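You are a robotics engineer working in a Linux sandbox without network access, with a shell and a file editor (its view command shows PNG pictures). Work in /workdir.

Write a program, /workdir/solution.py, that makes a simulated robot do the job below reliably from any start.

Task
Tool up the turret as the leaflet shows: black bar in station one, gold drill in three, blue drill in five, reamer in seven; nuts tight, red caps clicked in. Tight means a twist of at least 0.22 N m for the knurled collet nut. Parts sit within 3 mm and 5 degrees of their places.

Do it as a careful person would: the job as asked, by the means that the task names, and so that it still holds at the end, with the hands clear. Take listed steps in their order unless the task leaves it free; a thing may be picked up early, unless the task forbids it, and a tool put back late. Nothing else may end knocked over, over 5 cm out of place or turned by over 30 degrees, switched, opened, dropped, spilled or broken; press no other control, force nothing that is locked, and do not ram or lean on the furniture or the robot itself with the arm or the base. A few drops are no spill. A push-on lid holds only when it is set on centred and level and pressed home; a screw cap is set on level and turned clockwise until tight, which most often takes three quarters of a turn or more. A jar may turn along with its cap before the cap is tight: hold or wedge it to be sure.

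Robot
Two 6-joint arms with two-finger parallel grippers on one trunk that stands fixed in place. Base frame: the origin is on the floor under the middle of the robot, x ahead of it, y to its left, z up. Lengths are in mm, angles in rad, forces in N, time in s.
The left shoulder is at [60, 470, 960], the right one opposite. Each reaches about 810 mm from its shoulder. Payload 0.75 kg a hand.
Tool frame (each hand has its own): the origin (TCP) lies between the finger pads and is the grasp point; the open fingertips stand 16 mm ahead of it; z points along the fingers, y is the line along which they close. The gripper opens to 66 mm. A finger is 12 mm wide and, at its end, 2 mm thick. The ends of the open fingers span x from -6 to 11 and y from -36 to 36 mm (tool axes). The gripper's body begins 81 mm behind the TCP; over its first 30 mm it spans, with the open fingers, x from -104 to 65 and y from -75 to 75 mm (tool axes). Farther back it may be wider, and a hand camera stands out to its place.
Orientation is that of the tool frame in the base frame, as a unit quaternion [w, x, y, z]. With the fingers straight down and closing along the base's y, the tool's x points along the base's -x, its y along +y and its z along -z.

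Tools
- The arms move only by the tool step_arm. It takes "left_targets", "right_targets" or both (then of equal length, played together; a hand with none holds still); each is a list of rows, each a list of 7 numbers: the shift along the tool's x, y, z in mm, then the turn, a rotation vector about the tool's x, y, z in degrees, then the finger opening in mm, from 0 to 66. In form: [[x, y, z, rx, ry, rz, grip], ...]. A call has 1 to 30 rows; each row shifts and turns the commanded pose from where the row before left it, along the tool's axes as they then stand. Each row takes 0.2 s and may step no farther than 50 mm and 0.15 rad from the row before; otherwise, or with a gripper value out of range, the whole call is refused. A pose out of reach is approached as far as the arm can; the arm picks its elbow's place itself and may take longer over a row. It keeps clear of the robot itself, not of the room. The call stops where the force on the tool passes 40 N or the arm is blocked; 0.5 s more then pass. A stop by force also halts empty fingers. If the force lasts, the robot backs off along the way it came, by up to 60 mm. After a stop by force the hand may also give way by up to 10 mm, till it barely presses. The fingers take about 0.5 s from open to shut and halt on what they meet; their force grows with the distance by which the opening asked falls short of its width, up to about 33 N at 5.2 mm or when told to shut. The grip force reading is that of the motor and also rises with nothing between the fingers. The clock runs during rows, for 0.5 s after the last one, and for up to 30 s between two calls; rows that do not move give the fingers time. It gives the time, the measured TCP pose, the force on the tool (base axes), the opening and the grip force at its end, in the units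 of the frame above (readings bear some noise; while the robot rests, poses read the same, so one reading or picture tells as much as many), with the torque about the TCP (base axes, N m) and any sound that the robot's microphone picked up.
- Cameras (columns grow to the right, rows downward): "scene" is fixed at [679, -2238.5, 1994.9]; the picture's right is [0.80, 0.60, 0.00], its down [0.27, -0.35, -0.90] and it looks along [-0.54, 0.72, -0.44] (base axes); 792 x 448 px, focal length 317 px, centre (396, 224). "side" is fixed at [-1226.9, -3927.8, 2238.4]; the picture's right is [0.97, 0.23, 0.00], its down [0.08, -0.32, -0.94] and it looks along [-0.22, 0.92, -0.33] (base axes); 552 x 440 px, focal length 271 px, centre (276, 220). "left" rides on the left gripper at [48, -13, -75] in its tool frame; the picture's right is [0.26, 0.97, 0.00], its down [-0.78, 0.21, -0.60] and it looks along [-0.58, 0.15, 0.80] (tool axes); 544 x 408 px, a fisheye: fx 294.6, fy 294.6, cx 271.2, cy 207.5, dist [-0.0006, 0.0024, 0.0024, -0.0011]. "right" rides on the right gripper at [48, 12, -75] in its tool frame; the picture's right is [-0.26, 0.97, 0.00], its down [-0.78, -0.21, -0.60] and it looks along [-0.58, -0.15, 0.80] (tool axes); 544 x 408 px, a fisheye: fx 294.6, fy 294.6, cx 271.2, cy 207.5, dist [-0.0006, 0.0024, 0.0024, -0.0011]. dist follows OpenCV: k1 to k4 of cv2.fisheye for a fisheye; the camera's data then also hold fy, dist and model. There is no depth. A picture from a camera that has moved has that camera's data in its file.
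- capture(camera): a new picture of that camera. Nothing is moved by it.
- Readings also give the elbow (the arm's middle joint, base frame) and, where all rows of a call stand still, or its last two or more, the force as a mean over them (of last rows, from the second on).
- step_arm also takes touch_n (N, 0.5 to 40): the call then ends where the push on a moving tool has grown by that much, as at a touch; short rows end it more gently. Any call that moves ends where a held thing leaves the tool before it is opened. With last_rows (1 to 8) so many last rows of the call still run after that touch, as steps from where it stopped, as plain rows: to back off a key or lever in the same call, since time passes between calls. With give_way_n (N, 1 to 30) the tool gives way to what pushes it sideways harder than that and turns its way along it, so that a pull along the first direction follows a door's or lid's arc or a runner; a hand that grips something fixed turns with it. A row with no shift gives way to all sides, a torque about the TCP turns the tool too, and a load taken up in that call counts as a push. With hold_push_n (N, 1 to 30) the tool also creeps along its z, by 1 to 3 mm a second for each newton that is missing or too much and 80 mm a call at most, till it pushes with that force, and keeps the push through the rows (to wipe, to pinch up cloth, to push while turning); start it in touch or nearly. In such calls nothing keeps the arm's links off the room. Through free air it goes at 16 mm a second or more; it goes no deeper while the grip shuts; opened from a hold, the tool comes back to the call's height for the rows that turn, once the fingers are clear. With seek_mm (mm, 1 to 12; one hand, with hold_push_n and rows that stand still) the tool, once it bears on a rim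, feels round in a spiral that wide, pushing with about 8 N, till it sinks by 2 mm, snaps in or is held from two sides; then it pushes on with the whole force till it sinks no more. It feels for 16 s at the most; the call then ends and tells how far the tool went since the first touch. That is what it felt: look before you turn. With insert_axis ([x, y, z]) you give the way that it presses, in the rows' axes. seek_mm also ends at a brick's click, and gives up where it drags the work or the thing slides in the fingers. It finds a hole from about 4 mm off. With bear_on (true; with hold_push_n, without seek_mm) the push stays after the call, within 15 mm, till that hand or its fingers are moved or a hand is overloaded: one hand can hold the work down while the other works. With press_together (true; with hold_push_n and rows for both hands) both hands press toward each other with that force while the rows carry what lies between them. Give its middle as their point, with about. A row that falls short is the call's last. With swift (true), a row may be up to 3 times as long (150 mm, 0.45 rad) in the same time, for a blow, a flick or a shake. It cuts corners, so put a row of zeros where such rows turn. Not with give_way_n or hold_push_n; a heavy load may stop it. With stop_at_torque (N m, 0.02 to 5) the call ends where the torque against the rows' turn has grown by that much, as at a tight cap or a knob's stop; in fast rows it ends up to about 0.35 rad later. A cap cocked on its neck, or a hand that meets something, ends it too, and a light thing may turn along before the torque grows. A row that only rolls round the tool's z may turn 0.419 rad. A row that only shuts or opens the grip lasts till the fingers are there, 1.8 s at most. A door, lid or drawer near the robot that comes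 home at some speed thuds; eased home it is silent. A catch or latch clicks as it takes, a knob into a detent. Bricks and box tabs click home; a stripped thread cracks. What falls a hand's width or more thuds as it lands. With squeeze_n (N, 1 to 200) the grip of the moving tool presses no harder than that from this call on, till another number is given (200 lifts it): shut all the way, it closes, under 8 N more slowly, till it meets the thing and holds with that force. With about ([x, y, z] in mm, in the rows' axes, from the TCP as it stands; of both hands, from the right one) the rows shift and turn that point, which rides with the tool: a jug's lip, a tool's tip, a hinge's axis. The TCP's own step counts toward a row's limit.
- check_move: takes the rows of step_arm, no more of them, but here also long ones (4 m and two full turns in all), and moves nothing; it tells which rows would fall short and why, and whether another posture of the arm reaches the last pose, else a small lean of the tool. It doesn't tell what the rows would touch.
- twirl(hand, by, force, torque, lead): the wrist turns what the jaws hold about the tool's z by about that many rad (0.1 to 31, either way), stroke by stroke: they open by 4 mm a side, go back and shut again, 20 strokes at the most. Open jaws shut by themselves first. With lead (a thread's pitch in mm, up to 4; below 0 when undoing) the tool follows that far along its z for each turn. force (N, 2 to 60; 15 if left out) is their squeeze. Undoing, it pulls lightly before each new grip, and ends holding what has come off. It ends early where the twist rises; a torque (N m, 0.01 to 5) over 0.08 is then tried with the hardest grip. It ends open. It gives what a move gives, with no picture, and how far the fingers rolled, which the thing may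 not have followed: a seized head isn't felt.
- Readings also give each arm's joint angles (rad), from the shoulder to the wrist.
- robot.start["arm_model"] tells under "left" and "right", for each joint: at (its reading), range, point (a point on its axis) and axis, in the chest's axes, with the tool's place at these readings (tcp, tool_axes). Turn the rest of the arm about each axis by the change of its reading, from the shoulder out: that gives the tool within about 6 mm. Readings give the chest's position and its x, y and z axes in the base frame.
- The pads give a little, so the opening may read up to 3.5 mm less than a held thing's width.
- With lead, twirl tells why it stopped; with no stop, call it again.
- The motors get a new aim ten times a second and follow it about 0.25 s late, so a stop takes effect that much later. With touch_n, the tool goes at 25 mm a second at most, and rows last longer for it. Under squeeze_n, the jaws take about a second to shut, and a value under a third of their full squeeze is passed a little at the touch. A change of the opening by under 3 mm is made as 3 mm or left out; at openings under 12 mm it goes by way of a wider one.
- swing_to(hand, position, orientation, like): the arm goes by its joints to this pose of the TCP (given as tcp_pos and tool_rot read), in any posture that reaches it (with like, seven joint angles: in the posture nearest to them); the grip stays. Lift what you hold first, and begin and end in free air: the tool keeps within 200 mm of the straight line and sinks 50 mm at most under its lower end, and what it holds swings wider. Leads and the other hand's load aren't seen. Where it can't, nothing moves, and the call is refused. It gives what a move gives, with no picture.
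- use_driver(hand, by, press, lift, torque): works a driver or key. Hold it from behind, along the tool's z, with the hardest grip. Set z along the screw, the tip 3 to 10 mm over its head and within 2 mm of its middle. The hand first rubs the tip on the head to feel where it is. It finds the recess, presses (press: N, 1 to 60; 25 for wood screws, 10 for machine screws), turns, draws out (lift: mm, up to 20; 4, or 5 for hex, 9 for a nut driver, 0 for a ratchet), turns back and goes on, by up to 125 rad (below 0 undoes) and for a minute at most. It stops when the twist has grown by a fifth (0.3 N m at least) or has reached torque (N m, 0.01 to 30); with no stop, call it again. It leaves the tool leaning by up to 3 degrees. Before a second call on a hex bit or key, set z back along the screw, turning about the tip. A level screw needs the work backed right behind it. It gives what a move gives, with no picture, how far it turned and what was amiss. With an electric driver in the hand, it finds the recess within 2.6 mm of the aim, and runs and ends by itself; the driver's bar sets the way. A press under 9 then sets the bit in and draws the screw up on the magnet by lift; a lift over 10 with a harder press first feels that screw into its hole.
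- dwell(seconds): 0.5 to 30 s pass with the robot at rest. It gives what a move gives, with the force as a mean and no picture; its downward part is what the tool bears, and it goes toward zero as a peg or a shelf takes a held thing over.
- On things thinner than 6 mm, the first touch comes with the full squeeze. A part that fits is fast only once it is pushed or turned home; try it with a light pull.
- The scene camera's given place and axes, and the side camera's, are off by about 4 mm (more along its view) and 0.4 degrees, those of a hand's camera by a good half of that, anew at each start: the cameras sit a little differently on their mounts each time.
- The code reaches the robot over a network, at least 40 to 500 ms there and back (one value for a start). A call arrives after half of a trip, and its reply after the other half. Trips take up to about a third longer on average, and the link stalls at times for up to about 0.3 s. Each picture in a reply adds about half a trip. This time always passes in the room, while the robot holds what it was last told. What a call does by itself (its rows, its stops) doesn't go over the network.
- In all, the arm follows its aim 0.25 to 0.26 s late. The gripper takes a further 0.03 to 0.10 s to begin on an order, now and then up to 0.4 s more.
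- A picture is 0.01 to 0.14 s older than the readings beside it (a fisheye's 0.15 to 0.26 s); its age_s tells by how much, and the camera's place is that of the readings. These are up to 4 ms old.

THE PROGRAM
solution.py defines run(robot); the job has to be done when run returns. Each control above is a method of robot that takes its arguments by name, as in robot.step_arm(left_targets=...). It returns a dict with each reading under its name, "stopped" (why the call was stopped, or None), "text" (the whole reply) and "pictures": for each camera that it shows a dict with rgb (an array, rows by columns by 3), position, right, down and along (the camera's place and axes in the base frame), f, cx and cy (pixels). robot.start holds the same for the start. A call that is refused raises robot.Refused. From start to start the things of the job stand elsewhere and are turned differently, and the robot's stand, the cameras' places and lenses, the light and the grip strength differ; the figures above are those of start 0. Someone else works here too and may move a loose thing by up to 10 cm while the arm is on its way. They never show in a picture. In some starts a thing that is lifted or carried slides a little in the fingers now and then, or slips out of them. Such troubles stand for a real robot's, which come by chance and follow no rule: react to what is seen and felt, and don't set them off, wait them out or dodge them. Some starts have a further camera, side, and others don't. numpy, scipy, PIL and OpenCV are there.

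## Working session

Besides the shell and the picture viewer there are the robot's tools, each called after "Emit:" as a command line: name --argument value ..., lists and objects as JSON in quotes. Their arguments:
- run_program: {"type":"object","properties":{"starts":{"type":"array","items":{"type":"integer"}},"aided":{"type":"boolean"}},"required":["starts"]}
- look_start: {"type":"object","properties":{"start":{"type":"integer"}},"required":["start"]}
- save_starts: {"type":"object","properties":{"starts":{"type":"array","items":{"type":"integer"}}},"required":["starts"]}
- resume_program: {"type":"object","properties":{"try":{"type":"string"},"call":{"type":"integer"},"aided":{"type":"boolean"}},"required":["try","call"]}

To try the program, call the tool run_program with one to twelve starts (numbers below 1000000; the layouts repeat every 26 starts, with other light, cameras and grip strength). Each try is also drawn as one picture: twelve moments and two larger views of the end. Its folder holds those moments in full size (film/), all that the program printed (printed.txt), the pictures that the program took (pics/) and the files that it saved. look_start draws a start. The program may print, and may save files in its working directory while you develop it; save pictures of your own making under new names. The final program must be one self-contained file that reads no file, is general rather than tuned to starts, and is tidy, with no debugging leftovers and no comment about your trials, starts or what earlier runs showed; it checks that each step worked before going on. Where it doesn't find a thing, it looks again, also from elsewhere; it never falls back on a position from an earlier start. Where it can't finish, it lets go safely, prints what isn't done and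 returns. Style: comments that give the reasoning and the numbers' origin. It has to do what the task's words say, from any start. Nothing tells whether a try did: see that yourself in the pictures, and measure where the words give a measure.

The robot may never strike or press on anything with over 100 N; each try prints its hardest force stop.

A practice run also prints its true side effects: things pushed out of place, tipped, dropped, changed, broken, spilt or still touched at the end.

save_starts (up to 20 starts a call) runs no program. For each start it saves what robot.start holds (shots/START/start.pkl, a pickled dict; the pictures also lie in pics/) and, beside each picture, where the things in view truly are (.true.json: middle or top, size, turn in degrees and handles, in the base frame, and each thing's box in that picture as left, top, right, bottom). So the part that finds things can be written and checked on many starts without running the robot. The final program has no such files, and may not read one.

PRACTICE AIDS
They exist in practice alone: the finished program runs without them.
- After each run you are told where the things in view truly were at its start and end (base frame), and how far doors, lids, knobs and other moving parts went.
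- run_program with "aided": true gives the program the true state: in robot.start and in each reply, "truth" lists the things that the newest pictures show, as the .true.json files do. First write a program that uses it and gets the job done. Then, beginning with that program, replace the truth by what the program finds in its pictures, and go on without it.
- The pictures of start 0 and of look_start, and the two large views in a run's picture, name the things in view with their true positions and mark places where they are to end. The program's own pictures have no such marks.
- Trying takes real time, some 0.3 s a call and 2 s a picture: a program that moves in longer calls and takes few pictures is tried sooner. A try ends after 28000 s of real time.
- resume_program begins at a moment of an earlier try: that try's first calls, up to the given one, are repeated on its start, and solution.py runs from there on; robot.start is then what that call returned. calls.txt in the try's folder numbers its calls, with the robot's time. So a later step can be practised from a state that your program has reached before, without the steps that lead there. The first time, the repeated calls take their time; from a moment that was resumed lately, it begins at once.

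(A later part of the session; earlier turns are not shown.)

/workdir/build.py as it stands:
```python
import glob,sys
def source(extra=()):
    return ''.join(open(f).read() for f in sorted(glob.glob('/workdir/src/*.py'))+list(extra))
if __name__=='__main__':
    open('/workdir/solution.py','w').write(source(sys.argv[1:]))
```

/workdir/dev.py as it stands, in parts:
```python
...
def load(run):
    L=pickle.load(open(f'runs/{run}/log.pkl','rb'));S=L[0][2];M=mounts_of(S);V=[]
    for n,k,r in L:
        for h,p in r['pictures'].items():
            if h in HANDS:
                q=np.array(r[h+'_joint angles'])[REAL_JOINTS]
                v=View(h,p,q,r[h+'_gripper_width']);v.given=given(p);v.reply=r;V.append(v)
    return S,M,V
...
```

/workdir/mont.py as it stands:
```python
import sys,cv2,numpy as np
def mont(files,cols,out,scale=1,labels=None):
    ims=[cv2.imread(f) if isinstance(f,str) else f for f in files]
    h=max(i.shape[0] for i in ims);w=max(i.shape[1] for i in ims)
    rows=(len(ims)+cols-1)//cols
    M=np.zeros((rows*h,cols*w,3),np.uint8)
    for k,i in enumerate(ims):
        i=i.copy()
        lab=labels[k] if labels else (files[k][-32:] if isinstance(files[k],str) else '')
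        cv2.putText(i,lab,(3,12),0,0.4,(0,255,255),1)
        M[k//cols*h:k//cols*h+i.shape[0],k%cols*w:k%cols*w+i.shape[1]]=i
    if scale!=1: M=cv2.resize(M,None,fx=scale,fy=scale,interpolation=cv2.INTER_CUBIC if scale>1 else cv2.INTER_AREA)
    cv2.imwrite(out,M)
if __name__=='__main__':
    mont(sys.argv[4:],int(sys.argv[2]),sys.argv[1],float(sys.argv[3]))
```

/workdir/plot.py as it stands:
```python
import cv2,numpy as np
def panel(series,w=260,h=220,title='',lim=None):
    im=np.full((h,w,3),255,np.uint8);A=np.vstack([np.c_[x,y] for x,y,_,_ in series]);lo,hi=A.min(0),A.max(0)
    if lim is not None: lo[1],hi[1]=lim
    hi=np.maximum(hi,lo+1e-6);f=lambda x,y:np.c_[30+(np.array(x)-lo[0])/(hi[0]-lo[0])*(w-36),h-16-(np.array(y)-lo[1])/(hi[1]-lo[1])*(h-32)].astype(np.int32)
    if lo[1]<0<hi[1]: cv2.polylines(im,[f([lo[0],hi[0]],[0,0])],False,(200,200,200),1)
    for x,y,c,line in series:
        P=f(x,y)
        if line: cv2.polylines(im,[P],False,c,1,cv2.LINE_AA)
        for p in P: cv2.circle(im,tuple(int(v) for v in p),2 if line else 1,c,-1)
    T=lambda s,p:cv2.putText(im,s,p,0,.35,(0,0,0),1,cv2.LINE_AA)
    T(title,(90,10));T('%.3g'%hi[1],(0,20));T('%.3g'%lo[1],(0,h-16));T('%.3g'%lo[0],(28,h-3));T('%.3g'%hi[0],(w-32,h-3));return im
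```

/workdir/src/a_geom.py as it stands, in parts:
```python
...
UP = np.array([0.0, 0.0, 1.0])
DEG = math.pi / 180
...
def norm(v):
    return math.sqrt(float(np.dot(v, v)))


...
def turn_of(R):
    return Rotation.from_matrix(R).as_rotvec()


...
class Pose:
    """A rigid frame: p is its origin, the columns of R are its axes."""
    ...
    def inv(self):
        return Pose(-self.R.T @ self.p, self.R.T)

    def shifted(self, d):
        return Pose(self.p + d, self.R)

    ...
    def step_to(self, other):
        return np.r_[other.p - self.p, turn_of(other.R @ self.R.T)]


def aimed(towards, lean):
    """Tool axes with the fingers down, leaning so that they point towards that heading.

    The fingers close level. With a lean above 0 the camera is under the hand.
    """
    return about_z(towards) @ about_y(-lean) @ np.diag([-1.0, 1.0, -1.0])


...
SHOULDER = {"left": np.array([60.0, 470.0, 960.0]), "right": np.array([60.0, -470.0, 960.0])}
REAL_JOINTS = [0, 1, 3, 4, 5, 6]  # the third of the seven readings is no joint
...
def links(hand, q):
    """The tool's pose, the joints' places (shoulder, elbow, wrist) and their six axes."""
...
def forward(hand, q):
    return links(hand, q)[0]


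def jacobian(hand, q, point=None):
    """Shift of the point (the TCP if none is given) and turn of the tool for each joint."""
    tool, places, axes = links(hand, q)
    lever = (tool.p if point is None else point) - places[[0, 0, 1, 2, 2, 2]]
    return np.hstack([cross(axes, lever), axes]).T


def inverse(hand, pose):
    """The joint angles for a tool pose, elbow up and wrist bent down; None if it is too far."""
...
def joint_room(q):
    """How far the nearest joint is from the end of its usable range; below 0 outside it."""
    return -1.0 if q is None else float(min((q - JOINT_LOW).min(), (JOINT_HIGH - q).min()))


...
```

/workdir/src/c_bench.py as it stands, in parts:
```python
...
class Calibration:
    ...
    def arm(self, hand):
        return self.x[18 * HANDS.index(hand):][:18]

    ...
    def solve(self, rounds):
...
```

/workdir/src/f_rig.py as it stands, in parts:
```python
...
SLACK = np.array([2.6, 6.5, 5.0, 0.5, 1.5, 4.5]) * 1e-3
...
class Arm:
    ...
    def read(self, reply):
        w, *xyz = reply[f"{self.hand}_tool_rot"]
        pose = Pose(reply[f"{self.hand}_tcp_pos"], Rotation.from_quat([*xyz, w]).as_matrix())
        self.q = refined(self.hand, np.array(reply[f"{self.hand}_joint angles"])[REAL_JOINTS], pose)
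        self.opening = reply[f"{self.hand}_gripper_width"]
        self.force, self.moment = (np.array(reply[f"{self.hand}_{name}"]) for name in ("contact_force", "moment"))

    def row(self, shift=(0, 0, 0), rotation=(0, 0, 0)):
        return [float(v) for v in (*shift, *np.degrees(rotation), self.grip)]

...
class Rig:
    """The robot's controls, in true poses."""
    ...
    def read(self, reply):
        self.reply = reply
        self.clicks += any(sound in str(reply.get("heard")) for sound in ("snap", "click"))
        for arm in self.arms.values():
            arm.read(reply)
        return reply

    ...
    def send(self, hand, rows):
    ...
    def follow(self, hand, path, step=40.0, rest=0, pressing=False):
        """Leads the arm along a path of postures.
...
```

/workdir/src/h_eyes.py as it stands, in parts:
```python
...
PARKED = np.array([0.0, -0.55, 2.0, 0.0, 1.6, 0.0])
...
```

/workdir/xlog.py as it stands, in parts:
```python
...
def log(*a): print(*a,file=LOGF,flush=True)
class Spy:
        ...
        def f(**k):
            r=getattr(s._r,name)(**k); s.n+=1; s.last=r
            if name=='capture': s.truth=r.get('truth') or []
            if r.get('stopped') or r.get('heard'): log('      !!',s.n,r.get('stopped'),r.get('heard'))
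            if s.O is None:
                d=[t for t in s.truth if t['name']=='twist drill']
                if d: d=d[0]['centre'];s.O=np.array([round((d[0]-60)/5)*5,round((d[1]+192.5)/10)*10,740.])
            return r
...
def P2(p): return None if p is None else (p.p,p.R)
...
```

```bash
cd /workdir; cat > t25.py <<'E'
from dev import *
np.set_printoptions(precision=1,suppress=True,linewidth=200)
D=pickle.load(open(glob.glob('runs/%s*/ramp.pkl'%sys.argv[1])[0],'rb'))
for tag in dict.fromkeys(d[0] for d in D):
    if tag in('park','at','up'): continue
    print(tag)
    for d in D:
        if d[0]==tag:
            C=Pose(*d[1]);print('  ',C.step_to(forward('right',d[2]))*[1,1,1,1e3,1e3,1e3],(d[2]-inverse('right',C))*1e3,d[5])
E
python3 t25.py 026
```

```text
zero0
   [-1.8 -1.5  1.6  9.5  3.9 -4.2] [ -3.  -10.6   9.7  14.1  -2.4  -6. ] 18.7
   [-1.8 -1.5  1.6  9.5  3.9 -4.2] [ -3.  -10.6   9.7  14.1  -2.4  -6. ] 19.6
   [-1.8 -1.4  1.6  9.5  3.9 -4.2] [ -2.9 -10.5   9.5  14.   -2.4  -5.9] 20.4
   [-1.7 -1.3  1.7  9.6  3.8 -4.2] [ -2.9 -10.3   8.9  14.   -2.2  -5.9] 21.3
   [-1.7 -1.3  1.7  9.6  3.8 -4.2] [ -2.9 -10.3   8.9  14.   -2.2  -5.9] 22.1
   [-1.7 -1.2  1.7  9.6  3.9 -4.1] [ -2.7 -10.    8.5  14.   -1.9  -5.7] 23.0
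   [-1.6 -1.2  1.7  9.6  3.9 -4.2] [-2.9 -9.8  8.2 14.  -1.9 -5.8] 23.9
   [-1.6 -1.1  1.8  9.7  3.8 -4.1] [-2.7 -9.8  7.9 14.  -1.7 -5.7] 24.7
   [-1.6 -1.1  1.8 10.3  2.6 -4.1] [ -2.6 -10.2   8.8  13.5  -3.5  -5.5] 25.6
   [-1.6 -1.1  1.8 10.3  2.6 -4.1] [ -2.6 -10.2   8.8  13.5  -3.5  -5.5] 26.4
dwell0
   [-1.5 -1.   1.8 10.4  2.6 -4.1] [-2.6 -9.9  8.4 13.5 -3.5 -5.5] 27.5
   [-1.5 -1.   1.8 10.4  2.6 -4.1] [-2.6 -9.9  8.4 13.5 -3.5 -5.5] 28.7
   [-1.4 -0.8  1.8 10.5  2.5 -4.1] [-2.4 -9.3  7.8 13.5 -3.5 -5.3] 29.8
   [-1.4 -0.8  1.8 10.5  2.5 -4.1] [-2.4 -9.3  7.8 13.5 -3.5 -5.3] 31.0
   [-1.4 -0.7  1.8 10.5  2.6 -4. ] [-2.3 -9.   7.4 13.5 -3.5 -5.2] 32.1
fast0
   [ 0.8  1.1  6.7 19.2 -6.7 -5.6] [ -2.2 -12.3  -1.8  11.9  -3.8  -2.5] 34.0
   [-1.  -0.1  5.1 16.9 -6.3 -0.8] [ -2.  -15.6   7.7  14.6  -7.8  -9.6] 35.9
   [-0.2 -0.7  5.9 14.2 -7.5 -2.1] [ -2.9 -16.    4.7   9.3  -3.6  -6. ] 37.8
   [ 0.9  0.9  6.1 15.  -5.3 -1.5] [ -2.9 -10.1  -3.9  12.4   0.3  -7.8] 39.7
   [ 0.8  0.3  7.5 15.3 -6.5 -6.1] [ -2.4 -14.1  -3.5   6.5   2.3   1.3] 41.6
   [ 0.1  0.1  7.  15.5 -4.9 -4.2] [ -2.5 -14.9  -0.8  10.4   1.6  -3.1] 43.5
   [-0.  -0.1  6.7 15.3 -4.8 -4.3] [ -2.7 -15.    0.3  10.4   0.9  -3.3] 45.4
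   [ 0.5  0.5  6.1 15.4 -4.8 -4.2] [ -2.4 -12.   -1.4  10.5  -0.5  -3.2] 47.3
   [ 1.4  1.2  5.7 16.3 -6.  -6.1] [-2.4 -8.6 -3.8  9.  -3.2 -0.6] 49.2
   [ 1.1  1.1  5.4 15.1 -4.6 -4.2] [-2.4 -8.2 -4.  10.6 -1.3 -3.3] 51.1
slow0
   [ 0.4  0.6  6.  15.  -5.3 -1.7] [ -2.4 -11.7  -1.5  11.8  -0.6  -6.8] 54.2
   [ 0.   0.2  6.1 16.  -4.2 -5.5] [ -2.3 -13.6   0.7  10.6  -1.   -1.7] 57.4
   [-0.5  0.2  5.7 14.3 -3.7 -1.5] [ -1.9 -13.4   1.3  12.3   0.   -6.6] 60.5
   [-0.   0.2  5.7 15.  -6.3 -3.9] [ -1.6 -13.4   2.3   8.7  -3.7  -2.2] 63.6
   [-0.2 -0.   6.3 15.1 -6.4 -3.9] [ -1.9 -15.1   2.1   8.6  -1.9  -2.2] 66.7
   [-0.6 -0.3  5.3 14.1 -4.9 -4. ] [ -1.7 -14.5   4.4   8.9  -3.1  -2.1] 69.8
   [-1.1 -0.6  5.9 14.7 -4.9 -1.7] [ -2.2 -17.2   5.7  11.9  -1.9  -6.8] 72.9
   [-0.3 -0.2  5.8 15.9 -4.3 -5.6] [ -2.4 -14.6   3.1  10.7  -2.5  -1.9] 76.0
   [-0.1  0.3  4.7 14.9 -5.2 -1.5] [ -2.2 -11.4   2.9  12.7  -5.1  -7.8] 79.1
   [-0.7  0.1  4.4 14.4 -3.9 -1.4] [ -1.9 -12.3   4.8  13.2  -4.8  -7.7] 82.2
degauss0
   [-1.8 -1.2 -0.3  6.8  2.6 -1.1] [-1.9 -6.9 11.4 12.1 -6.8 -7.7] 85.2
   [-2.3 -1.4 -2.1  4.4  5.8 -2.5] [-1.3 -4.4 13.3 11.1 -7.5 -5.1] 88.3
   [-1.9 -0.9 -2.1  3.5  5.1  0.7] [-1.3 -2.4 10.7 12.3 -6.6 -9.3] 91.3
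   [-2.5 -2.2 -0.7  3.1  4.8  0.3] [-2.3 -8.3 13.3 11.3 -3.1 -9. ] 94.4
   [-1.4 -0.8  0.2  7.5  0.3  1.3] [ -2.   -6.7  10.   12.9  -7.6 -11.2] 97.5
   [-1.4 -0.7 -0.2  6.6  2.9 -1. ] [-1.7 -5.   8.3 12.  -5.4 -7.5] 100.5
   [-2.5 -1.3 -3.   2.7  7.3 -0.7] [-1.  -2.3 13.1 12.1 -7.  -7.3] 103.5
   [-1.  -0.2 -0.2  6.1  1.6 -0.2] [-1.2 -3.4  6.6 10.3 -5.9 -7. ] 106.6
   [-2.  -1.2 -1.1  5.   3.6 -0.9] [-1.4 -5.5 11.9 11.  -6.8 -6.9] 109.7
   [-2.7 -1.3 -3.6 -0.3  8.   2.7] [ -0.8  -0.9  12.5  12.1  -5.1 -10.8] 112.7
zero1
   [ 1.3 -3.4  0.2 -3.4  4.5 -2.6] [-5.  -7.8 11.1  5.3  0.3 -4.9] 122.8
   [ 1.3 -3.3  0.3 -3.4  4.4 -2.6] [-4.9 -7.3 10.   5.5  0.9 -5.2] 123.6
   [ 1.3 -3.1  0.4 -3.3  2.9 -2.1] [-4.6 -7.3 10.5  3.5 -0.3 -4.2] 124.5
   [ 1.2 -3.   0.4 -3.1  2.8 -2. ] [-4.4 -7.   9.7  3.5 -0.1 -4.2] 125.3
   [ 1.5 -2.9  0.4 -2.8  2.5 -2. ] [-4.7 -6.2  8.4  3.7 -0.1 -4.7] 126.2
   [ 1.5 -2.8  0.4 -2.7  2.4 -2. ] [-4.6 -5.9  8.   3.7 -0.1 -4.6] 127.0
   [ 1.5 -2.9  0.5 -1.9  3.  -4. ] [-4.3 -5.6  7.2  2.9  1.2 -1.9] 127.9
   [ 1.5 -2.8  0.5 -1.8  3.  -4. ] [-4.2 -5.4  6.8  2.9  1.2 -1.9] 128.7
   [ 1.4 -2.7  0.5 -1.7  2.9 -3.9] [-4.2 -5.2  6.5  2.9  1.2 -1.9] 129.6
   [ 1.4 -2.7  0.4 -1.8  3.  -3.9] [-4.  -5.2  6.8  2.8  1.2 -1.7] 130.4
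dwell1
   [ 1.3 -2.4  0.4 -1.2  2.5 -1.9] [-4.1 -5.2  7.   3.7 -0.7 -3.4] 131.6
   [ 1.1 -2.2  0.5 -1.3  1.6 -1.7] [-3.5 -5.4  7.5  2.1 -1.1 -2.1] 132.7
   [ 1.  -2.1  0.4 -1.3  1.7 -1.6] [-3.3 -5.2  7.5  2.  -1.2 -1.9] 133.9
   [ 1.  -2.1  0.4 -1.3  1.7 -1.6] [-3.3 -5.2  7.5  2.  -1.2 -1.9] 135.0
   [ 0.9 -2.   0.3 -1.3  1.8 -1.6] [-3.  -4.8  7.1  1.9 -1.  -1.8] 136.2
fast1
   [ 0.7 -2.  -0.5  0.1  1.4 -3.4] [-2.4 -5.4 11.2 -2.5 -3.9  5.1] 138.1
   [ 1.8 -0.3  6.4  7.5 -3.2 -3.2] [ -2.6  -3.7 -11.2   5.1   6.1  -4.8] 140.0
   [ 2.3  0.3  7.2  6.7 -3.1 -5.1] [ -2.    1.9 -24.7   7.5  14.8  -8.3] 141.9
   [ 1.8 -0.2  2.8  4.2 -1.3 -5.5] [ -1.8   2.3 -11.9   1.4   6.6   0.3] 143.8
   [ 1.2 -0.4  1.9  0.6  0.5 -3.6] [-1.6  1.8 -9.9  3.7  7.7 -3.7] 145.7
   [ 0.3 -1.5 -2.6 -4.6  4.6 -4.9] [-1.   1.   3.6 -0.6  3.5  3.3] 147.6
   [-0.1 -1.4 -3.6 -4.2  4.9 -2.9] [-1.   0.6  7.6 -0.9 -0.8  3.9] 149.5
   [-0.1 -0.5 -1.3 -1.3  1.9 -1.3] [-0.2 -0.1  3.4 -0.6 -0.5  2.1] 151.4
   [ 0.  -0.9 -1.5 -2.9  2.5 -1.9] [-0.6  0.   3.1 -0.1  1.2  1. ] 153.3
   [-0.2 -1.4 -1.6 -3.6  4.6 -3. ] [-0.7 -1.4  5.1  1.2  2.6  1.2] 155.2
slow1
   [-0.4 -0.4  0.9 -1.6  2.   0. ] [ 0.1 -2.1 -0.2  3.6  4.  -3.8] 158.3
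   [ 0.1  0.   2.2  1.6  1.1 -0.5] [-0.3 -1.2 -5.1  5.   4.7 -4.4] 161.4
   [-0.2  0.1  2.   1.1  0.6 -0.6] [ 0.2 -1.6 -3.8  3.3  4.5 -2.8] 164.5
   [-0.3  0.8  3.8  3.7 -0.8  0.8] [ 0.7 -2.  -7.7  5.2  5.1 -5.2] 167.6
   [ 0.2  0.8  5.1  2.9 -1.3  1.7] [  0.   -1.4 -13.    8.4   8.7 -10.9] 170.7
   [-0.1  0.5  2.5  3.1 -0.1  0.5] [ 0.2 -1.6 -4.8  4.2  2.9 -3.5] 173.8
   [-0.1  0.5  2.6  3.4 -0.3  0.6] [ 0.1 -1.6 -4.8  4.2  2.4 -3.5] 176.9
   [ 0.2  0.8  4.1  3.6 -1.   0.1] [  0.2  -0.2 -12.    6.1   7.4  -6.7] 180.0
   [ 0.4  1.   5.7  3.7 -1.2 -0.1] [  0.2   0.2 -18.1   9.   12.1 -10.6] 183.1
   [ 0.5  1.3  6.4  4.9 -0.9 -1.2] [  0.3   1.8 -23.1  10.4  14.9 -11.3] 186.2
degauss1
   [-0.   0.2 -0.5 -2.3  2.9  0.4] [-0.1  3.2 -6.3  5.6  5.4 -6. ] 189.3
   [ 0.   0.2 -0.8 -2.3  2.9  0.5] [-0.3  3.3 -5.6  5.3  4.5 -5.7] 192.3
   [-0.3 -0.3 -2.7 -2.9  6.8 -3.3] [-0.1  4.2 -2.6  4.5  5.3 -0.1] 195.4
   [-0.   0.2  0.3 -3.1  4.5 -1.9] [  0.2   4.8 -12.7   8.   12.1  -7.7] 198.4
   [ 0.1  0.4 -0.8 -1.4  3.  -1.6] [ 0.2  5.1 -8.8  4.2  6.4 -3.1] 201.5
   [-0.3 -0.  -2.9 -3.7  5.4 -1.9] [ 0.3  5.1 -3.5  3.6  4.8 -1.1] 204.5
   [-0.3 -0.3 -2.7 -4.4  6.9 -2.5] [ 0.   4.8 -4.3  5.6  7.  -2.7] 207.6
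   [-0.5 -0.1 -5.6 -7.   8.3 -1.3] [ 0.2  8.4 -2.6  4.9  4.5 -2.2] 210.7
   [-0.4 -0.3 -5.4 -7.5  8.4 -1.8] [-0.   8.2 -3.1  5.2  5.7 -2.8] 213.7
   [-0.8 -0.5 -6.7 -9.   9.3 -2. ] [0.6 8.2 0.7 3.1 4.4 0. ] 216.8
```

```bash
cd /workdir; cat > ex17.py <<'E'
def run(robot):
    rig=Rig(Spy(robot));h='right';arm=rig.arms[h];D=[];rng=np.random.default_rng(0)
    rig.follow(h,[PARKED]);rig.follow('left',[PARKED])
    def crossing(q,pt,z):
        p=forward(h,q)(pt);d=jacobian(h,q,p)[:3,1];return p+d*(z-p[2])/d[2]
    for i,(p,hd,lean) in enumerate((((380,-40,880),50,30),((500,80,890),30,50),((445,-63,880),90,30),((440,-60,880),20,70))):
        P=Pose(p,aimed(hd*DEG,lean*DEG));pt=P.inv()(P.p-40*UP);q=inverse(h,P);log('POSTURE',i,q)
        if joint_room(q)<0: continue
        rig.follow(h,[inverse(h,P.shifted(60*UP))],rest=1)
        for mode,W in (('wrist',np.array([.3,0,.3,1,1,0])),('arm',np.array([1,0,1,.3,.3,0]))):
          for k in range(4):
            G=P.shifted(np.r_[rng.normal(size=2)*3,0]);T=G(pt);qg=inverse(h,G);d=jacobian(h,qg,T)[:3,1];d=d/d[2]
            rig.follow(h,[inverse(h,G.shifted(25*UP))])
            for up in (14,7):
                rig.follow(h,[qg+np.array([0,1,0,0,0,0])*up/jacobian(h,qg,T)[2,1]],rest=1)
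            tr=[]
            for it in range(8):
                miss=crossing(arm.q,pt,T[2])-T;tr.append('%.1f(z%.0f)'%(norm(miss),forward(h,arm.q)(pt)[2]-T[2]))
                if norm(miss)<0.35: break
                J=jacobian(h,arm.q,T)[:3];J=(J-np.outer(d,J[2]))[:2]*W
                dq=-W*(J.T@np.linalg.solve(J@J.T,miss[:2]))
                rig.follow(h,[arm.q+dq],rest=1)
            out=[]
            for s in range(6):
                z=forward(h,arm.q)(pt)[2]-T[2]
                if z<-1: break
                rig.follow(h,[arm.q+np.array([0,1,0,0,0,0])*-4/jacobian(h,qg,T)[2,1]],rest=1)
                out.append('%s z%.1f'%((crossing(arm.q,pt,T[2])-T)[:2],forward(h,arm.q)(pt)[2]-T[2]))
            log(mode,' '.join(tr),'|',' '.join(out))
    rig.follow(h,[inverse(h,P.shifted(100*UP))],rest=1)
E
python3 build.py xlog.py ex17.py
```

```text
(no output)
```

Emit:
run_program --starts '[1]' --aided true

```text
start 1: the program ran to its end; ended at 458 s after 423 calls; force stops 0; side effects: none; picture: runs/027_start1/film.png
truly, at the start (base frame, mm): boring holder middle [335.0, 404.0, 775.0], turned 148.0 degrees; reducing sleeve middle [320.0, 158.0, 759.0], turned 31.0 degrees; boring holder middle [554.0, 149.0, 775.0], turned 95.0 degrees; reducing sleeve middle [618.0, -342.0, 759.0], turned -47.0 degrees; collet holder middle [321.0, 204.0, 763.0], turned -90.0 degrees; spring collet middle [628.0, -267.0, 759.0], turned -46.0 degrees; collet holder middle [644.0, 341.0, 778.0], turned -71.0 degrees; spring collet middle [274.0, -158.0, 759.0], turned 151.0 degrees; twist drill middle [505.0, -173.0, 801.0], turned -90.0 degrees; boring bar middle [505.0, -227.0, 794.0], turned -90.0 degrees; knurled collet nut middle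 [536.0, 411.0, 753.0], turned -13.0 degrees; knurled collet nut middle [296.0, 297.0, 753.0], turned 178.0 degrees; blanking cap middle [340.0, -363.0, 762.0], turned -127.0 degrees; blanking cap middle [444.0, -133.0, 754.0], turned 153.0 degrees; blanking cap middle [271.0, -214.0, 754.0], turned 0.0 degrees; blanking cap middle [567.0, -230.0, 754.0], turned 27.0 degrees
truly, at the end (base frame, mm): boring holder middle [335.0, 404.0, 775.0], turned 148.0 degrees; reducing sleeve middle [320.0, 158.0, 759.0], turned 31.0 degrees; boring holder middle [554.0, 149.0, 775.0], turned 95.0 degrees; reducing sleeve middle [618.0, -342.0, 759.0], turned -47.0 degrees; collet holder middle [321.0, 204.0, 763.0], turned -90.0 degrees; spring collet middle [628.0, -267.0, 759.0], turned -46.0 degrees; collet holder middle [644.0, 341.0, 778.0], turned -71.0 degrees; twist drill middle [505.0, -173.0, 801.0], turned -90.0 degrees; boring bar middle [505.0, -227.0, 794.0], turned -90.0 degrees; knurled collet nut middle [536.0, 411.0, 753.0], turned -13.0 degrees; knurled collet nut middle [296.0, 297.0, 753.0], turned 178.0 degrees; blanking cap middle [567.0, -230.0, 754.0], turned 27.0 degrees; leaflet middle [773.0, 39.0, 873.0], turned -83.0 degrees
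```

```bash
cd /workdir; cat runs/027_start1/log.txt
```

```text
POSTURE 0 [ 0.9  0.4  1.7 -0.1  0.5  0.1]
wrist 1.5(z6) 1.5(z5) 1.0(z4) 0.7(z4) 1.1(z4) 1.4(z2) 0.6(z3) 0.5(z2) | [0.8 0.4] z0.6 [0.2 1.3] z-3.8
wrist 1.2(z11) 2.2(z9) 1.8(z8) 1.2(z9) 1.7(z8) 2.2(z10) 1.0(z9) 1.2(z8) | [ 1.1 -0.7] z6.5 [0.3 0.2] z2.8 [0.3 1.4] z-2.1
wrist 1.9(z12) 0.6(z10) 1.2(z10) 0.6(z10) 0.7(z9) 0.8(z9) 1.4(z10) 0.7(z8) | [ 0.8 -1.7] z6.4 [ 1.6 -1.6] z2.7 [ 1.2 -2.5] z-1.3
wrist 1.0(z12) 1.3(z10) 1.2(z9) 1.0(z10) 0.8(z8) 0.7(z8) 0.8(z8) 0.3(z8) | [-1.   1.2] z7.0 [-1.2  1.8] z3.2 [-0.6  0.8] z-1.5
arm 1.7(z6) 1.6(z5) 0.5(z5) 0.4(z5) 0.4(z5) 1.6(z3) 1.1(z5) 1.1(z3) | [-1.  0.] z0.7 [ 0.  -1.2] z-4.5
arm 1.0(z12) 1.0(z10) 1.5(z9) 1.6(z10) 1.2(z10) 0.1(z11) | [1.2 1.3] z10.7 [1.  0.8] z5.3 [1.  1.2] z1.7 [1.8 0.6] z-2.2
arm 1.0(z13) 0.1(z12) | [-1.2  0.2] z8.1 [-1.4 -0.2] z4.7 [-2.5 -1.3] z-1.6
arm 1.2(z9) 0.4(z7) 0.6(z7) 0.7(z6) 1.1(z5) 0.6(z7) 1.5(z8) 0.6(z7) | [ 0.1 -0.1] z4.2 [0.1 0.1] z0.5 [-0.1  0. ] z-3.1
POSTURE 1 [ 1.   0.9  0.9 -0.7  0.6  0.9]
wrist 1.0(z6) 0.8(z8) 0.8(z7) 1.2(z8) 1.7(z4) 3.0(z5) 2.0(z6) 1.0(z4) | [0.5 0.9] z5.3 [0.6 0.1] z0.3 [0.  1.2] z-2.6
wrist 2.6(z10) 1.0(z14) 1.2(z15) 1.2(z12) 0.8(z12) 1.4(z13) 1.9(z10) 0.2(z12) | [0.7 1.2] z14.0 [0.8 0.8] z13.9 [0.9 2.5] z12.6 [0.3 2.2] z7.9 [1.2 1.7] z1.2 [1.3 3.1] z0.6
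wrist 0.7(z18) 0.6(z18) 1.2(z18) 1.2(z18) 1.1(z18) 1.6(z18) 1.8(z20) 1.5(z15) | [ 0.4 -0.4] z16.3 [ 0.2 -0. ] z11.8 [0.6 0.2] z7.1 [1.  0.6] z6.0 [0.3 0.6] z0.1 [-0.4  0.8] z-4.3
wrist 1.6(z15) 0.8(z11) 0.3(z12) | [ 0.  -0.5] z9.9 [0.8 0.1] z8.3 [ 0.1 -0.5] z-0.0 [ 0.2 -1. ] z-3.8
arm 1.7(z14) 3.1(z16) 1.4(z16) 0.2(z17) | [-0.4  1.7] z17.9 [0.4 1.9] z16.2 [-0.6  3. ] z13.7 [0.4 1.6] z7.3 [-0.5  2. ] z3.7 [-0.1  3. ] z2.9
arm 0.1(z14) | [-0.7  0. ] z14.0 [-0.9  1.2] z12.5 [-0.9  0.7] z5.2 [-0.8  1.6] z2.9 [-0.7  1.9] z-1.5
arm 1.4(z12) 0.4(z11) 1.9(z10) 1.3(z15) 1.2(z14) 1.1(z11) 0.9(z11) 1.6(z8) | [-0.2  1.1] z11.0 [-1.   1.7] z8.0 [-0.5  1.2] z0.8 [-0.4  2. ] z0.8 [0.1 2.8] z-1.3
arm 1.2(z14) 1.1(z15) 1.2(z15) 1.5(z16) 0.6(z15) 0.3(z15) | [-0.2  0.7] z16.0 [0.2 1.4] z15.0 [0. 2.] z12.1 [0.7 2.1] z9.2 [-0.3  1.8] z2.8 [-0.1  1.5] z0.5
POSTURE 2 [ 0.7  0.6  1.4  0.5  0.9 -1.2]
wrist 0.5(z7) 0.4(z6) 0.5(z6) 0.5(z6) 0.7(z6) 0.7(z5) 0.6(z5) 1.0(z5) | [2.6 0.3] z3.8 [0.8 0.3] z-1.4
wrist 1.2(z14) 0.9(z12) 1.3(z12) 1.7(z12) 0.4(z11) 0.4(z11) 0.6(z11) 0.9(z10) | [-0.  -0.7] z8.8 [ 1.6 -0.3] z6.8 [ 1.3 -0.8] z1.7 [ 1.1 -0.6] z-2.0
wrist 0.8(z15) 1.1(z14) 1.8(z12) 0.7(z12) 0.1(z11) | [-1.2 -0.9] z8.8 [-0.5 -1.3] z4.2 [ 0.1 -1.5] z0.4 [-0.7 -1.2] z-1.7
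wrist 1.9(z11) 2.2(z10) 0.9(z11) 1.0(z11) 0.7(z11) 0.8(z11) 0.4(z11) 0.7(z11) | [1.6 0. ] z9.9 [1.3 0.3] z3.6 [ 1.8 -0.2] z-0.1 [0.6 0.5] z-3.1
arm 0.7(z15) 0.9(z14) 1.8(z12) 1.0(z12) 0.6(z12) 0.7(z13) 0.8(z13) 1.5(z13) | [-1.  -1.4] z7.8 [-0.9 -1.7] z4.0 [-1.  -1.7] z-1.7
arm 2.7(z13) 3.6(z13) 1.3(z15) 0.9(z15) 0.7(z15) 1.7(z13) 0.6(z14) 0.8(z16) | [1.3 0.7] z13.7 [ 1.  -0.1] z6.8 [-0.1 -0.3] z3.1 [-0.4 -0.9] z-2.2
arm 0.8(z15) 1.6(z14) 0.9(z11) 0.7(z11) 0.7(z11) 0.6(z11) 0.8(z10) 1.1(z11) | [1.5 0.4] z11.4 [2.4 0.2] z7.9 [ 0.5 -0.7] z1.7 [0.6 0. ] z-2.7
arm 1.6(z15) 1.6(z15) 0.6(z14) 0.9(z14) 1.2(z15) 2.1(z15) 1.0(z15) 1.5(z14) | [0.9 2.2] z15.1 [1.8 2.1] z12.5 [1.3 1.4] z5.9 [0.3 1.3] z1.9 [1.5 1.5] z-1.2
POSTURE 3 [ 1.   0.6  1.9 -2.1  0.8  2.5]
wrist 1.6(z8) 0.8(z5) 0.8(z4) 0.9(z6) 0.7(z6) 0.4(z5) 0.9(z3) 0.8(z3) | [ 0.4 -0.2] z3.8 [0.4 0.1] z0.7 [0.3 0.4] z-3.0
wrist 1.1(z7) 0.1(z7) | [-0.1  1. ] z5.6 [-0.3  0.7] z0.6 [-0.3  0.9] z-3.1
wrist 0.8(z8) 0.9(z7) 1.0(z4) 0.2(z4) | [-0.6  1.3] z1.8 [-0.5  1.2] z-2.9
wrist 0.6(z5) 1.1(z5) 1.9(z3) 1.2(z3) 1.0(z4) 1.2(z6) 0.5(z5) 0.4(z5) | [ 0.6 -0.6] z3.6 [-0.3  0.1] z-1.1
arm 1.2(z8) 1.0(z8) 0.6(z6) 1.3(z4) 1.0(z5) 0.6(z6) 1.0(z6) 0.6(z5) | [ 0.2 -0.4] z5.4 [ 0.1 -0.5] z0.4 [ 0.5 -0.4] z-3.1
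arm 1.6(z6) 0.8(z6) 1.4(z7) 1.1(z6) 1.1(z6) 1.1(z5) 1.3(z5) 1.4(z6) | [0.2 0.3] z2.9 [1.2 0.3] z0.1 [1.2 1.1] z-2.7
arm 2.8(z5) 1.4(z7) 0.4(z7) 0.9(z8) 0.8(z7) 0.4(z6) 0.5(z6) 0.7(z6) | [-0.2 -0.3] z1.9 [-0.1 -0.6] z0.2 [0.2 0.2] z-5.4
arm 0.5(z8) 0.6(z8) 0.5(z7) 1.0(z6) 0.6(z7) 0.7(z6) 0.3(z7) | [-0.8  1. ] z4.9 [-0.7  0.4] z2.4 [-0.2  1.1] z-1.6
```

```bash
cd /workdir; cat > ex18.py <<'E'
def run(robot):
    rig=Rig(Spy(robot));h='right';arm=rig.arms[h];D=[]
    st=dict(q=arm.q.copy(),C=forward(h,arm.q))
    def rec(tag): D.append((tag,P2(st['C']),arm.q.copy(),np.array(rig.reply[h+'_joint angles'])[REAL_JOINTS],rig.reply['time']))
    def to(poses,tag,rest=1):
        rows=[]
        for P in poses:
            m=st['C'].inv()@P;rows.append(arm.row(m.p,turn_of(m.R)));st['C']=P
        rig.send(h,rows+[arm.row()]*rest);rec(tag)
    def go(goal,tag):
        q=inverse(h,st['C']);n=max(1,math.ceil(np.abs(goal-q).max()/0.03))
        to([forward(h,q+(goal-q)*k/n) for k in range(1,n+1)],tag)
    go(PARKED,'park')
    q=inverse(h,Pose((440,-60,950),aimed(60*DEG,40*DEG)));go(q,'at');log(q)
    rig.read(rig.robot.dwell(seconds=20))
    for j in (4,3,0,2):
        for d in np.r_[np.arange(0,20,1.),np.arange(20,-1,-1.)]: go(q+np.eye(6)[j]*d*1e-3,'j%d'%j)
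    P=st['C']
    for d in np.r_[np.arange(0,6,.3),np.arange(6,-.1,-.3)]: to([P.shifted([d,0,0])],'x')
    go(PARKED,'park')
    pickle.dump(D,open('ramp.pkl','wb'))
E
python3 build.py xlog.py ex18.py
cat > t26.py <<'E'
from dev import *
from plot import panel
D=pickle.load(open(glob.glob('runs/%s*/ramp.pkl'%sys.argv[1])[0],'rb'));rows=[]
for tag in dict.fromkeys(d[0] for d in D):
    if tag in('park','at','up'): continue
    R=[d for d in D if d[0]==tag];c=np.array([inverse('right',Pose(*d[1])) for d in R]);q=np.array([d[2] for d in R]);r=np.array([d[3] for d in R]);t=np.arange(len(R))
    rows.append(np.hstack([panel([(t,(c-c[0])[:,j]*1e3,(0,160,0),1),(t,(r-c[0])[:,j]*1e3,(0,0,220),1),(t,(q-c[0])[:,j]*1e3,(200,0,0),1)],260,200,title=tag+' j%d'%(j+1)) for j in range(6)]))
cv2.imwrite('v/a.png',np.vstack(rows))
E
```

```text
(no output)
```

Emit:
run_program --starts '[1]' --aided true

```text
start 1: the program ran to its end; ended at 264 s after 212 calls; force stops 0; side effects: none; picture: runs/028_start1/film.png
truly, at the start (base frame, mm): boring holder middle [335.0, 404.0, 775.0], turned 148.0 degrees; reducing sleeve middle [320.0, 158.0, 759.0], turned 31.0 degrees; boring holder middle [554.0, 149.0, 775.0], turned 95.0 degrees; reducing sleeve middle [618.0, -342.0, 759.0], turned -47.0 degrees; collet holder middle [321.0, 204.0, 763.0], turned -90.0 degrees; spring collet middle [628.0, -267.0, 759.0], turned -46.0 degrees; collet holder middle [644.0, 341.0, 778.0], turned -71.0 degrees; spring collet middle [274.0, -158.0, 759.0], turned 151.0 degrees; twist drill middle [505.0, -173.0, 801.0], turned -90.0 degrees; boring bar middle [505.0, -227.0, 794.0], turned -90.0 degrees; knurled collet nut middle [536.0, 411.0, 753.0], turned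 -13.0 degrees; knurled collet nut middle [296.0, 297.0, 753.0], turned 178.0 degrees; blanking cap middle [340.0, -363.0, 762.0], turned -127.0 degrees; blanking cap middle [444.0, -133.0, 754.0], turned 153.0 degrees; blanking cap middle [271.0, -214.0, 754.0], turned 0.0 degrees; blanking cap middle [567.0, -230.0, 754.0], turned 27.0 degrees
truly, at the end (base frame, mm): boring holder middle [335.0, 404.0, 775.0], turned 148.0 degrees; reducing sleeve middle [320.0, 158.0, 759.0], turned 31.0 degrees; boring holder middle [554.0, 149.0, 775.0], turned 95.0 degrees; reducing sleeve middle [618.0, -342.0, 759.0], turned -47.0 degrees; collet holder middle [321.0, 204.0, 763.0], turned -90.0 degrees; spring collet middle [628.0, -267.0, 759.0], turned -46.0 degrees; collet holder middle [644.0, 341.0, 778.0], turned -71.0 degrees; spring collet middle [274.0, -158.0, 759.0], turned 151.0 degrees; knurled collet nut middle [536.0, 411.0, 753.0], turned -13.0 degrees; knurled collet nut middle [296.0, 297.0, 753.0], turned 178.0 degrees; blanking cap middle [340.0, -363.0, 762.0], turned -127.0 degrees; blanking cap middle [444.0, -133.0, 754.0], turned 153.0 degrees; blanking cap middle [271.0, -214.0, 754.0], turned 0.0 degrees; blanking cap middle [567.0, -230.0, 754.0], turned 27.0 degrees
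```

```bash
cd /workdir; python3 t26.py 028
```

```text
(no output)
```

View /workdir/v/a.png

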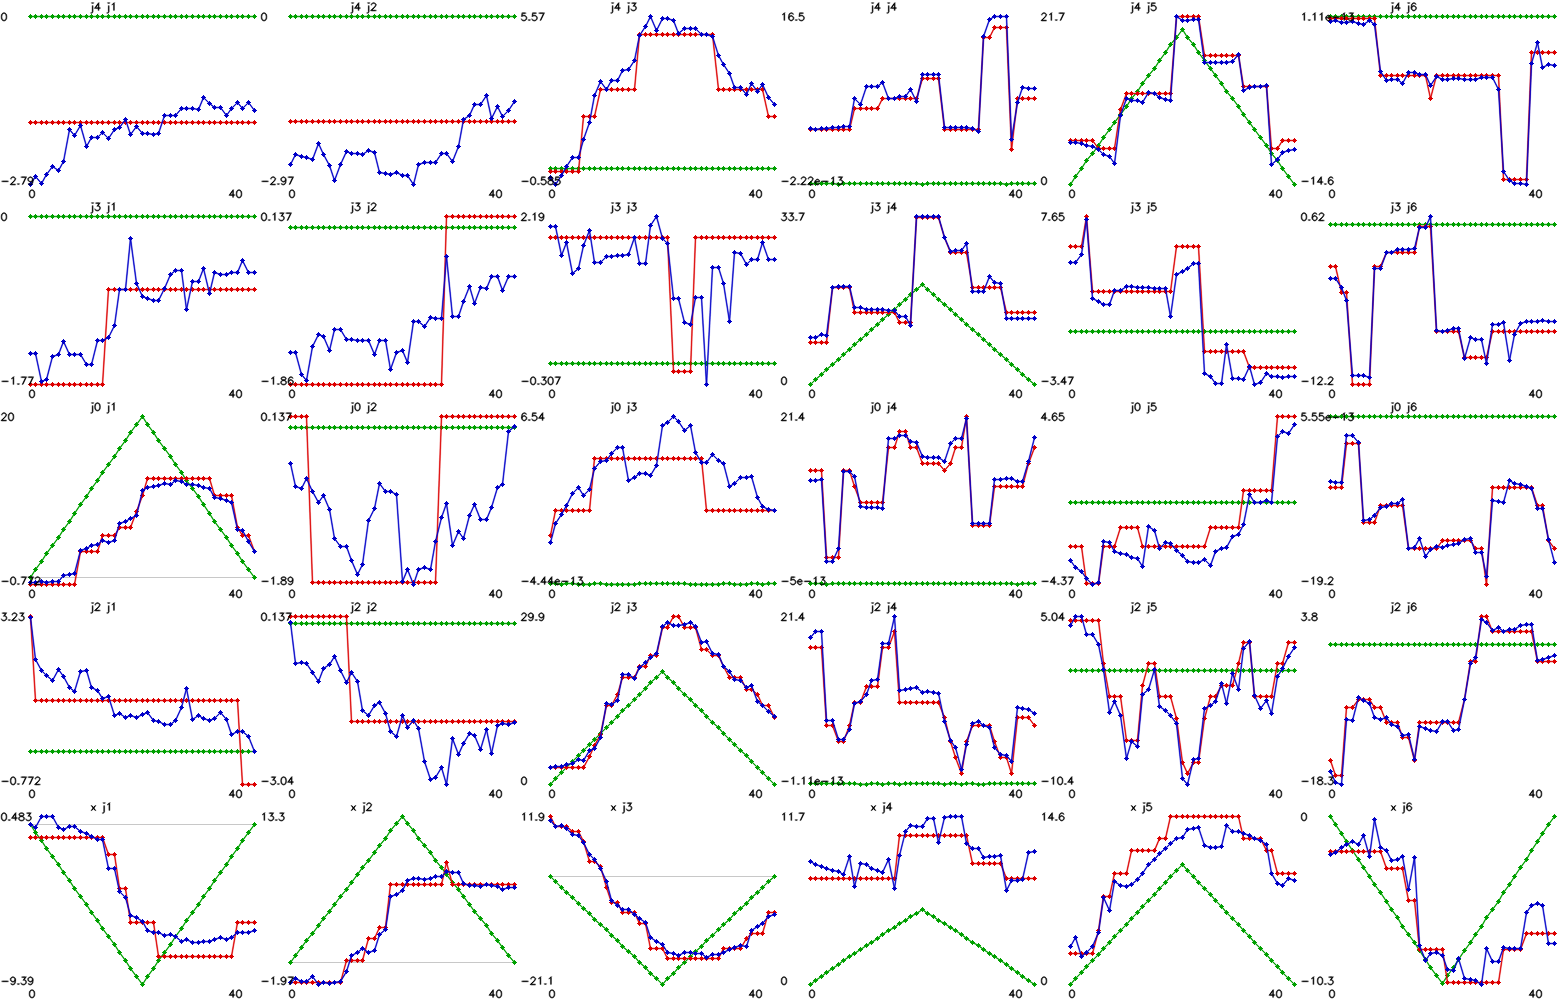

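```bash
cd /workdir; cat > t27.py <<'E'
from dev import *
np.set_printoptions(precision=1,suppress=True,linewidth=200)
D=pickle.load(open(glob.glob('runs/028*/ramp.pkl')[0],'rb'))
R=[d for d in D if d[0] in('j4','j3')]
for a,b in zip(R,R[1:]):
    A,B=forward('right',a[2]),forward('right',b[2]);w=turn_of(B.R@A.R.T)*1e3
    if norm(w)>2.5:
        qa,qb=Rotation.from_matrix(A.R),Rotation.from_matrix(B.R)
        print(b[0],'base',w,'tool',A.R.T@w,'n%.1f'%norm(w),'quat',(qb.as_quat()-qa.as_quat())*1e3,'eul',(qb.as_euler('xyz')-qa.as_euler('xyz'))*1e3,'rv',(qb.as_rotvec()-qa.as_rotvec())*1e3,'cmdq',Rotation.from_matrix(b[1][1]).as_quat()*1e3)
E
python3 t27.py
```

```text
j4 base [ 1.6  1.5 -1.2] tool [-0.8 -0.7  2.3] n2.5 quat [ 0.9  0.4  0.8 -0.1] eul [-2.7  0.7 -3. ] rv [2.2 1.1 2.3] cmdq [-471.   814.4  171.1  292.4]
j4 base [-5.5  2.7  5.7] tool [-3.3  6.1 -4.6] n8.3 quat [-2.9 -0.5 -0.8 -2.9] eul [ 0.6 -6.1  6. ] rv [-9.5  1.9 -1.4] cmdq [-471.2  814.5  171.1  292. ]
j4 base [-6.   7.9  3.8] tool [-5.3  9.1 -0.4] n10.6 quat [-1.7  0.8 -0.  -5. ] eul [-4.9 -9.1  0.7] rv [-7.7  7.5  1.1] cmdq [-472.7  815.3  171.3  287.3]
j4 base [ 1.8  1.4 -1.2] tool [-0.9 -0.9  2.2] n2.6 quat [ 0.9  0.3  0.9 -0. ] eul [-2.7  0.8 -2.9] rv [2.3 0.9 2.4] cmdq [-472.8  815.4  171.3  286.8]
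j4 base [-0.7 -7.5  0.5] tool [ 5.  -3.1 -4.7] n7.6 quat [-0.9 -1.1 -2.   2.9] eul [8.8 3.2 6.1] rv [-0.7 -6.2 -6. ] cmdq [-472.2  815.1  171.3  288.7]
j4 base [ 6.4 -1.5  0.4] tool [-1.7 -6.4  0.8] n6.6 quat [ 0.6 -0.9  2.3  2.1] eul [-2.5  6.3 -1.2] rv [ 3.1 -4.6  5.7] cmdq [-471.2  814.5  171.1  292. ]
j4 base [ 0.5 -9.8 -6.7] tool [10.6 -5.4 -0.1] n11.9 quat [ 2.   0.1 -3.1  4.7] eul [10.7  5.4  0.1] rv [ 8.1 -4.8 -9.3] cmdq [-470.4  814.1  171.1  294.3]
j4 base [ 2.7  3.8 -2.4] tool [-2.  -0.4  4.8] n5.3 quat [ 1.7  0.9  1.6 -0.7] eul [-6.   0.4 -6.3] rv [4.1 3.2 4.5] cmdq [-470.3  814.   171.1  294.8]
j3 base [-1.7  1.2  1.7] tool [-1.2  2.1 -1.1] n2.7 quat [-0.8 -0.1 -0.2 -1.1] eul [-0.3 -2.1  1.5] rv [-2.8  1.  -0.2] cmdq [-468.9  814.2  172.1  296. ]
j3 base [ 7.5 -1.1 -1.1] tool [-1.4 -7.1  2.6] n7.7 quat [ 1.5 -0.6  2.6  2.3] eul [-3.7  7.1 -3.5] rv [ 5.3 -4.   6.5] cmdq [-468.6  814.3  172.5  295.9]
j3 base [-0.5  2.6 -4.4] tool [1.3 1.6 4.7] n5.1 quat [ 1.9  1.4 -0.2 -0.8] eul [-2.6 -1.7 -6.1] rv [ 4.7  4.7 -0.4] cmdq [-467.3  814.8  173.9  295.7]
j3 base [10.3 11.3 -1.5] tool [-10.5  -3.2  10.8] n15.4 quat [ 3.1  1.1  6.6 -2.1] eul [-19.7   2.9 -14.2] rv [ 7.   5.2 18.1] cmdq [-463.9  816.2  177.9  294.9]
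j3 base [ 0.6 -9.9  0.8] tool [ 5.7 -5.4 -6.1] n9.9 quat [-1.1 -1.7 -1.9  4.1] eul [10.7  5.6  7.8] rv [-0.5 -8.9 -6.2] cmdq [-464.8  815.8  176.8  295.1]
j3 base [-5.1 -5.4  1. ] tool [ 4.8  1.7 -5.4] n7.5 quat [-1.6 -0.6 -3.2  0.9] eul [ 9.5 -1.6  7.2] rv [-3.8 -2.6 -8.6] cmdq [-466.4  815.2  175.   295.5]
j3 base [-4.8 -4.   2.9] tool [ 2.7  2.2 -6. ] n6.9 quat [-2.2 -0.8 -2.5  0.3] eul [ 7.8 -2.1  7.9] rv [-5.8 -2.5 -6.7] cmdq [-468.3  814.4  172.8  295.9]
```

```bash
cd /workdir; cat > ex19.py <<'E'
def run(robot):
    rig=Rig(Spy(robot));h='right';arm=rig.arms[h];D=[];rng=np.random.default_rng(0)
    rig.follow(h,[PARKED]);rig.follow('left',[PARKED])
    def shift(d,comp):
        P=forward(h,arm.q);dq=inverse(h,P.shifted(d))-arm.q
        way=np.where(np.abs(dq)>0.6e-3,np.sign(dq),arm.way)
        if comp:
            wrist=links(h,arm.q)[1][2];d=d+jacobian(h,arm.q,wrist)[:3,:3]@((way-arm.way)[:3]*np.array([1.5,0,1.0])*1e-3)
        arm.way=way
        rig.send(h,[arm.row(P.R.T@d),arm.row()])
    for i,(p,hd,lean) in enumerate((((380,-40,880),50,30),((500,80,890),30,50),((445,-63,880),90,30))):
        P=Pose(p,aimed(hd*DEG,lean*DEG));pt=P.inv()(P.p-40*UP);q=inverse(h,P);log('POSTURE',i,q)
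        SLACK[1]=0.022e-3*norm((links(h,q)[1][2]-SHOULDER[h])[:2]);SLACK[2]=3e-3
        rig.follow(h,[inverse(h,P.shifted(60*UP))],rest=1)
        for gain,comp in ((0.7,0),(1.0,0),(0.7,1)):
          for k in range(4):
            G=P.shifted(np.r_[rng.normal(size=2)*3,0]);T=G(pt)
            rig.follow(h,[inverse(h,G.shifted(36*UP))],rest=1)
            rig.follow(h,[inverse(h,G.shifted(20*UP))],rest=1)
            out=[]
            for s in range(20):
                m=forward(h,arm.q)(pt)-T;out.append('%.1f,%.1f,%.0f'%tuple(m))
                if m[2]<-1: break
                shift(np.r_[-gain*m[:2],-2.2],comp)
            log(gain,comp,' '.join(out))
    rig.follow(h,[inverse(h,P.shifted(100*UP))],rest=1)
E
python3 build.py xlog.py ex19.py
```

```text
(no output)
```

Emit:
run_program --starts '[1]' --aided true

```text
start 1: the program ran to its end; ended at 580 s after 533 calls; force stops 0; side effects: none; picture: runs/029_start1/film.png
truly, at the start (base frame, mm): boring holder middle [335.0, 404.0, 775.0], turned 148.0 degrees; reducing sleeve middle [320.0, 158.0, 759.0], turned 31.0 degrees; boring holder middle [554.0, 149.0, 775.0], turned 95.0 degrees; reducing sleeve middle [618.0, -342.0, 759.0], turned -47.0 degrees; collet holder middle [321.0, 204.0, 763.0], turned -90.0 degrees; spring collet middle [628.0, -267.0, 759.0], turned -46.0 degrees; collet holder middle [644.0, 341.0, 778.0], turned -71.0 degrees; spring collet middle [274.0, -158.0, 759.0], turned 151.0 degrees; twist drill middle [505.0, -173.0, 801.0], turned -90.0 degrees; boring bar middle [505.0, -227.0, 794.0], turned -90.0 degrees; knurled collet nut middle [536.0, 411.0, 753.0], turned -13.0 degrees; knurled collet nut middle [296.0, 297.0, 753.0],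 turned 178.0 degrees; blanking cap middle [340.0, -363.0, 762.0], turned -127.0 degrees; blanking cap middle [444.0, -133.0, 754.0], turned 153.0 degrees; blanking cap middle [271.0, -214.0, 754.0], turned 0.0 degrees; blanking cap middle [567.0, -230.0, 754.0], turned 27.0 degrees
truly, at the end (base frame, mm): boring holder middle [335.0, 404.0, 775.0], turned 148.0 degrees; reducing sleeve middle [320.0, 158.0, 759.0], turned 31.0 degrees; boring holder middle [554.0, 149.0, 775.0], turned 95.0 degrees; reducing sleeve middle [618.0, -342.0, 759.0], turned -47.0 degrees; collet holder middle [321.0, 204.0, 763.0], turned -90.0 degrees; spring collet middle [628.0, -267.0, 759.0], turned -46.0 degrees; collet holder middle [644.0, 341.0, 778.0], turned -71.0 degrees; knurled collet nut middle [536.0, 411.0, 753.0], turned -13.0 degrees; knurled collet nut middle [296.0, 297.0, 753.0], turned 178.0 degrees; blanking cap middle [444.0, -133.0, 754.0], turned 153.0 degrees; blanking cap middle [567.0, -230.0, 754.0], turned 27.0 degrees; leaflet middle [773.0, 39.0, 873.0], turned -83.0 degrees
```

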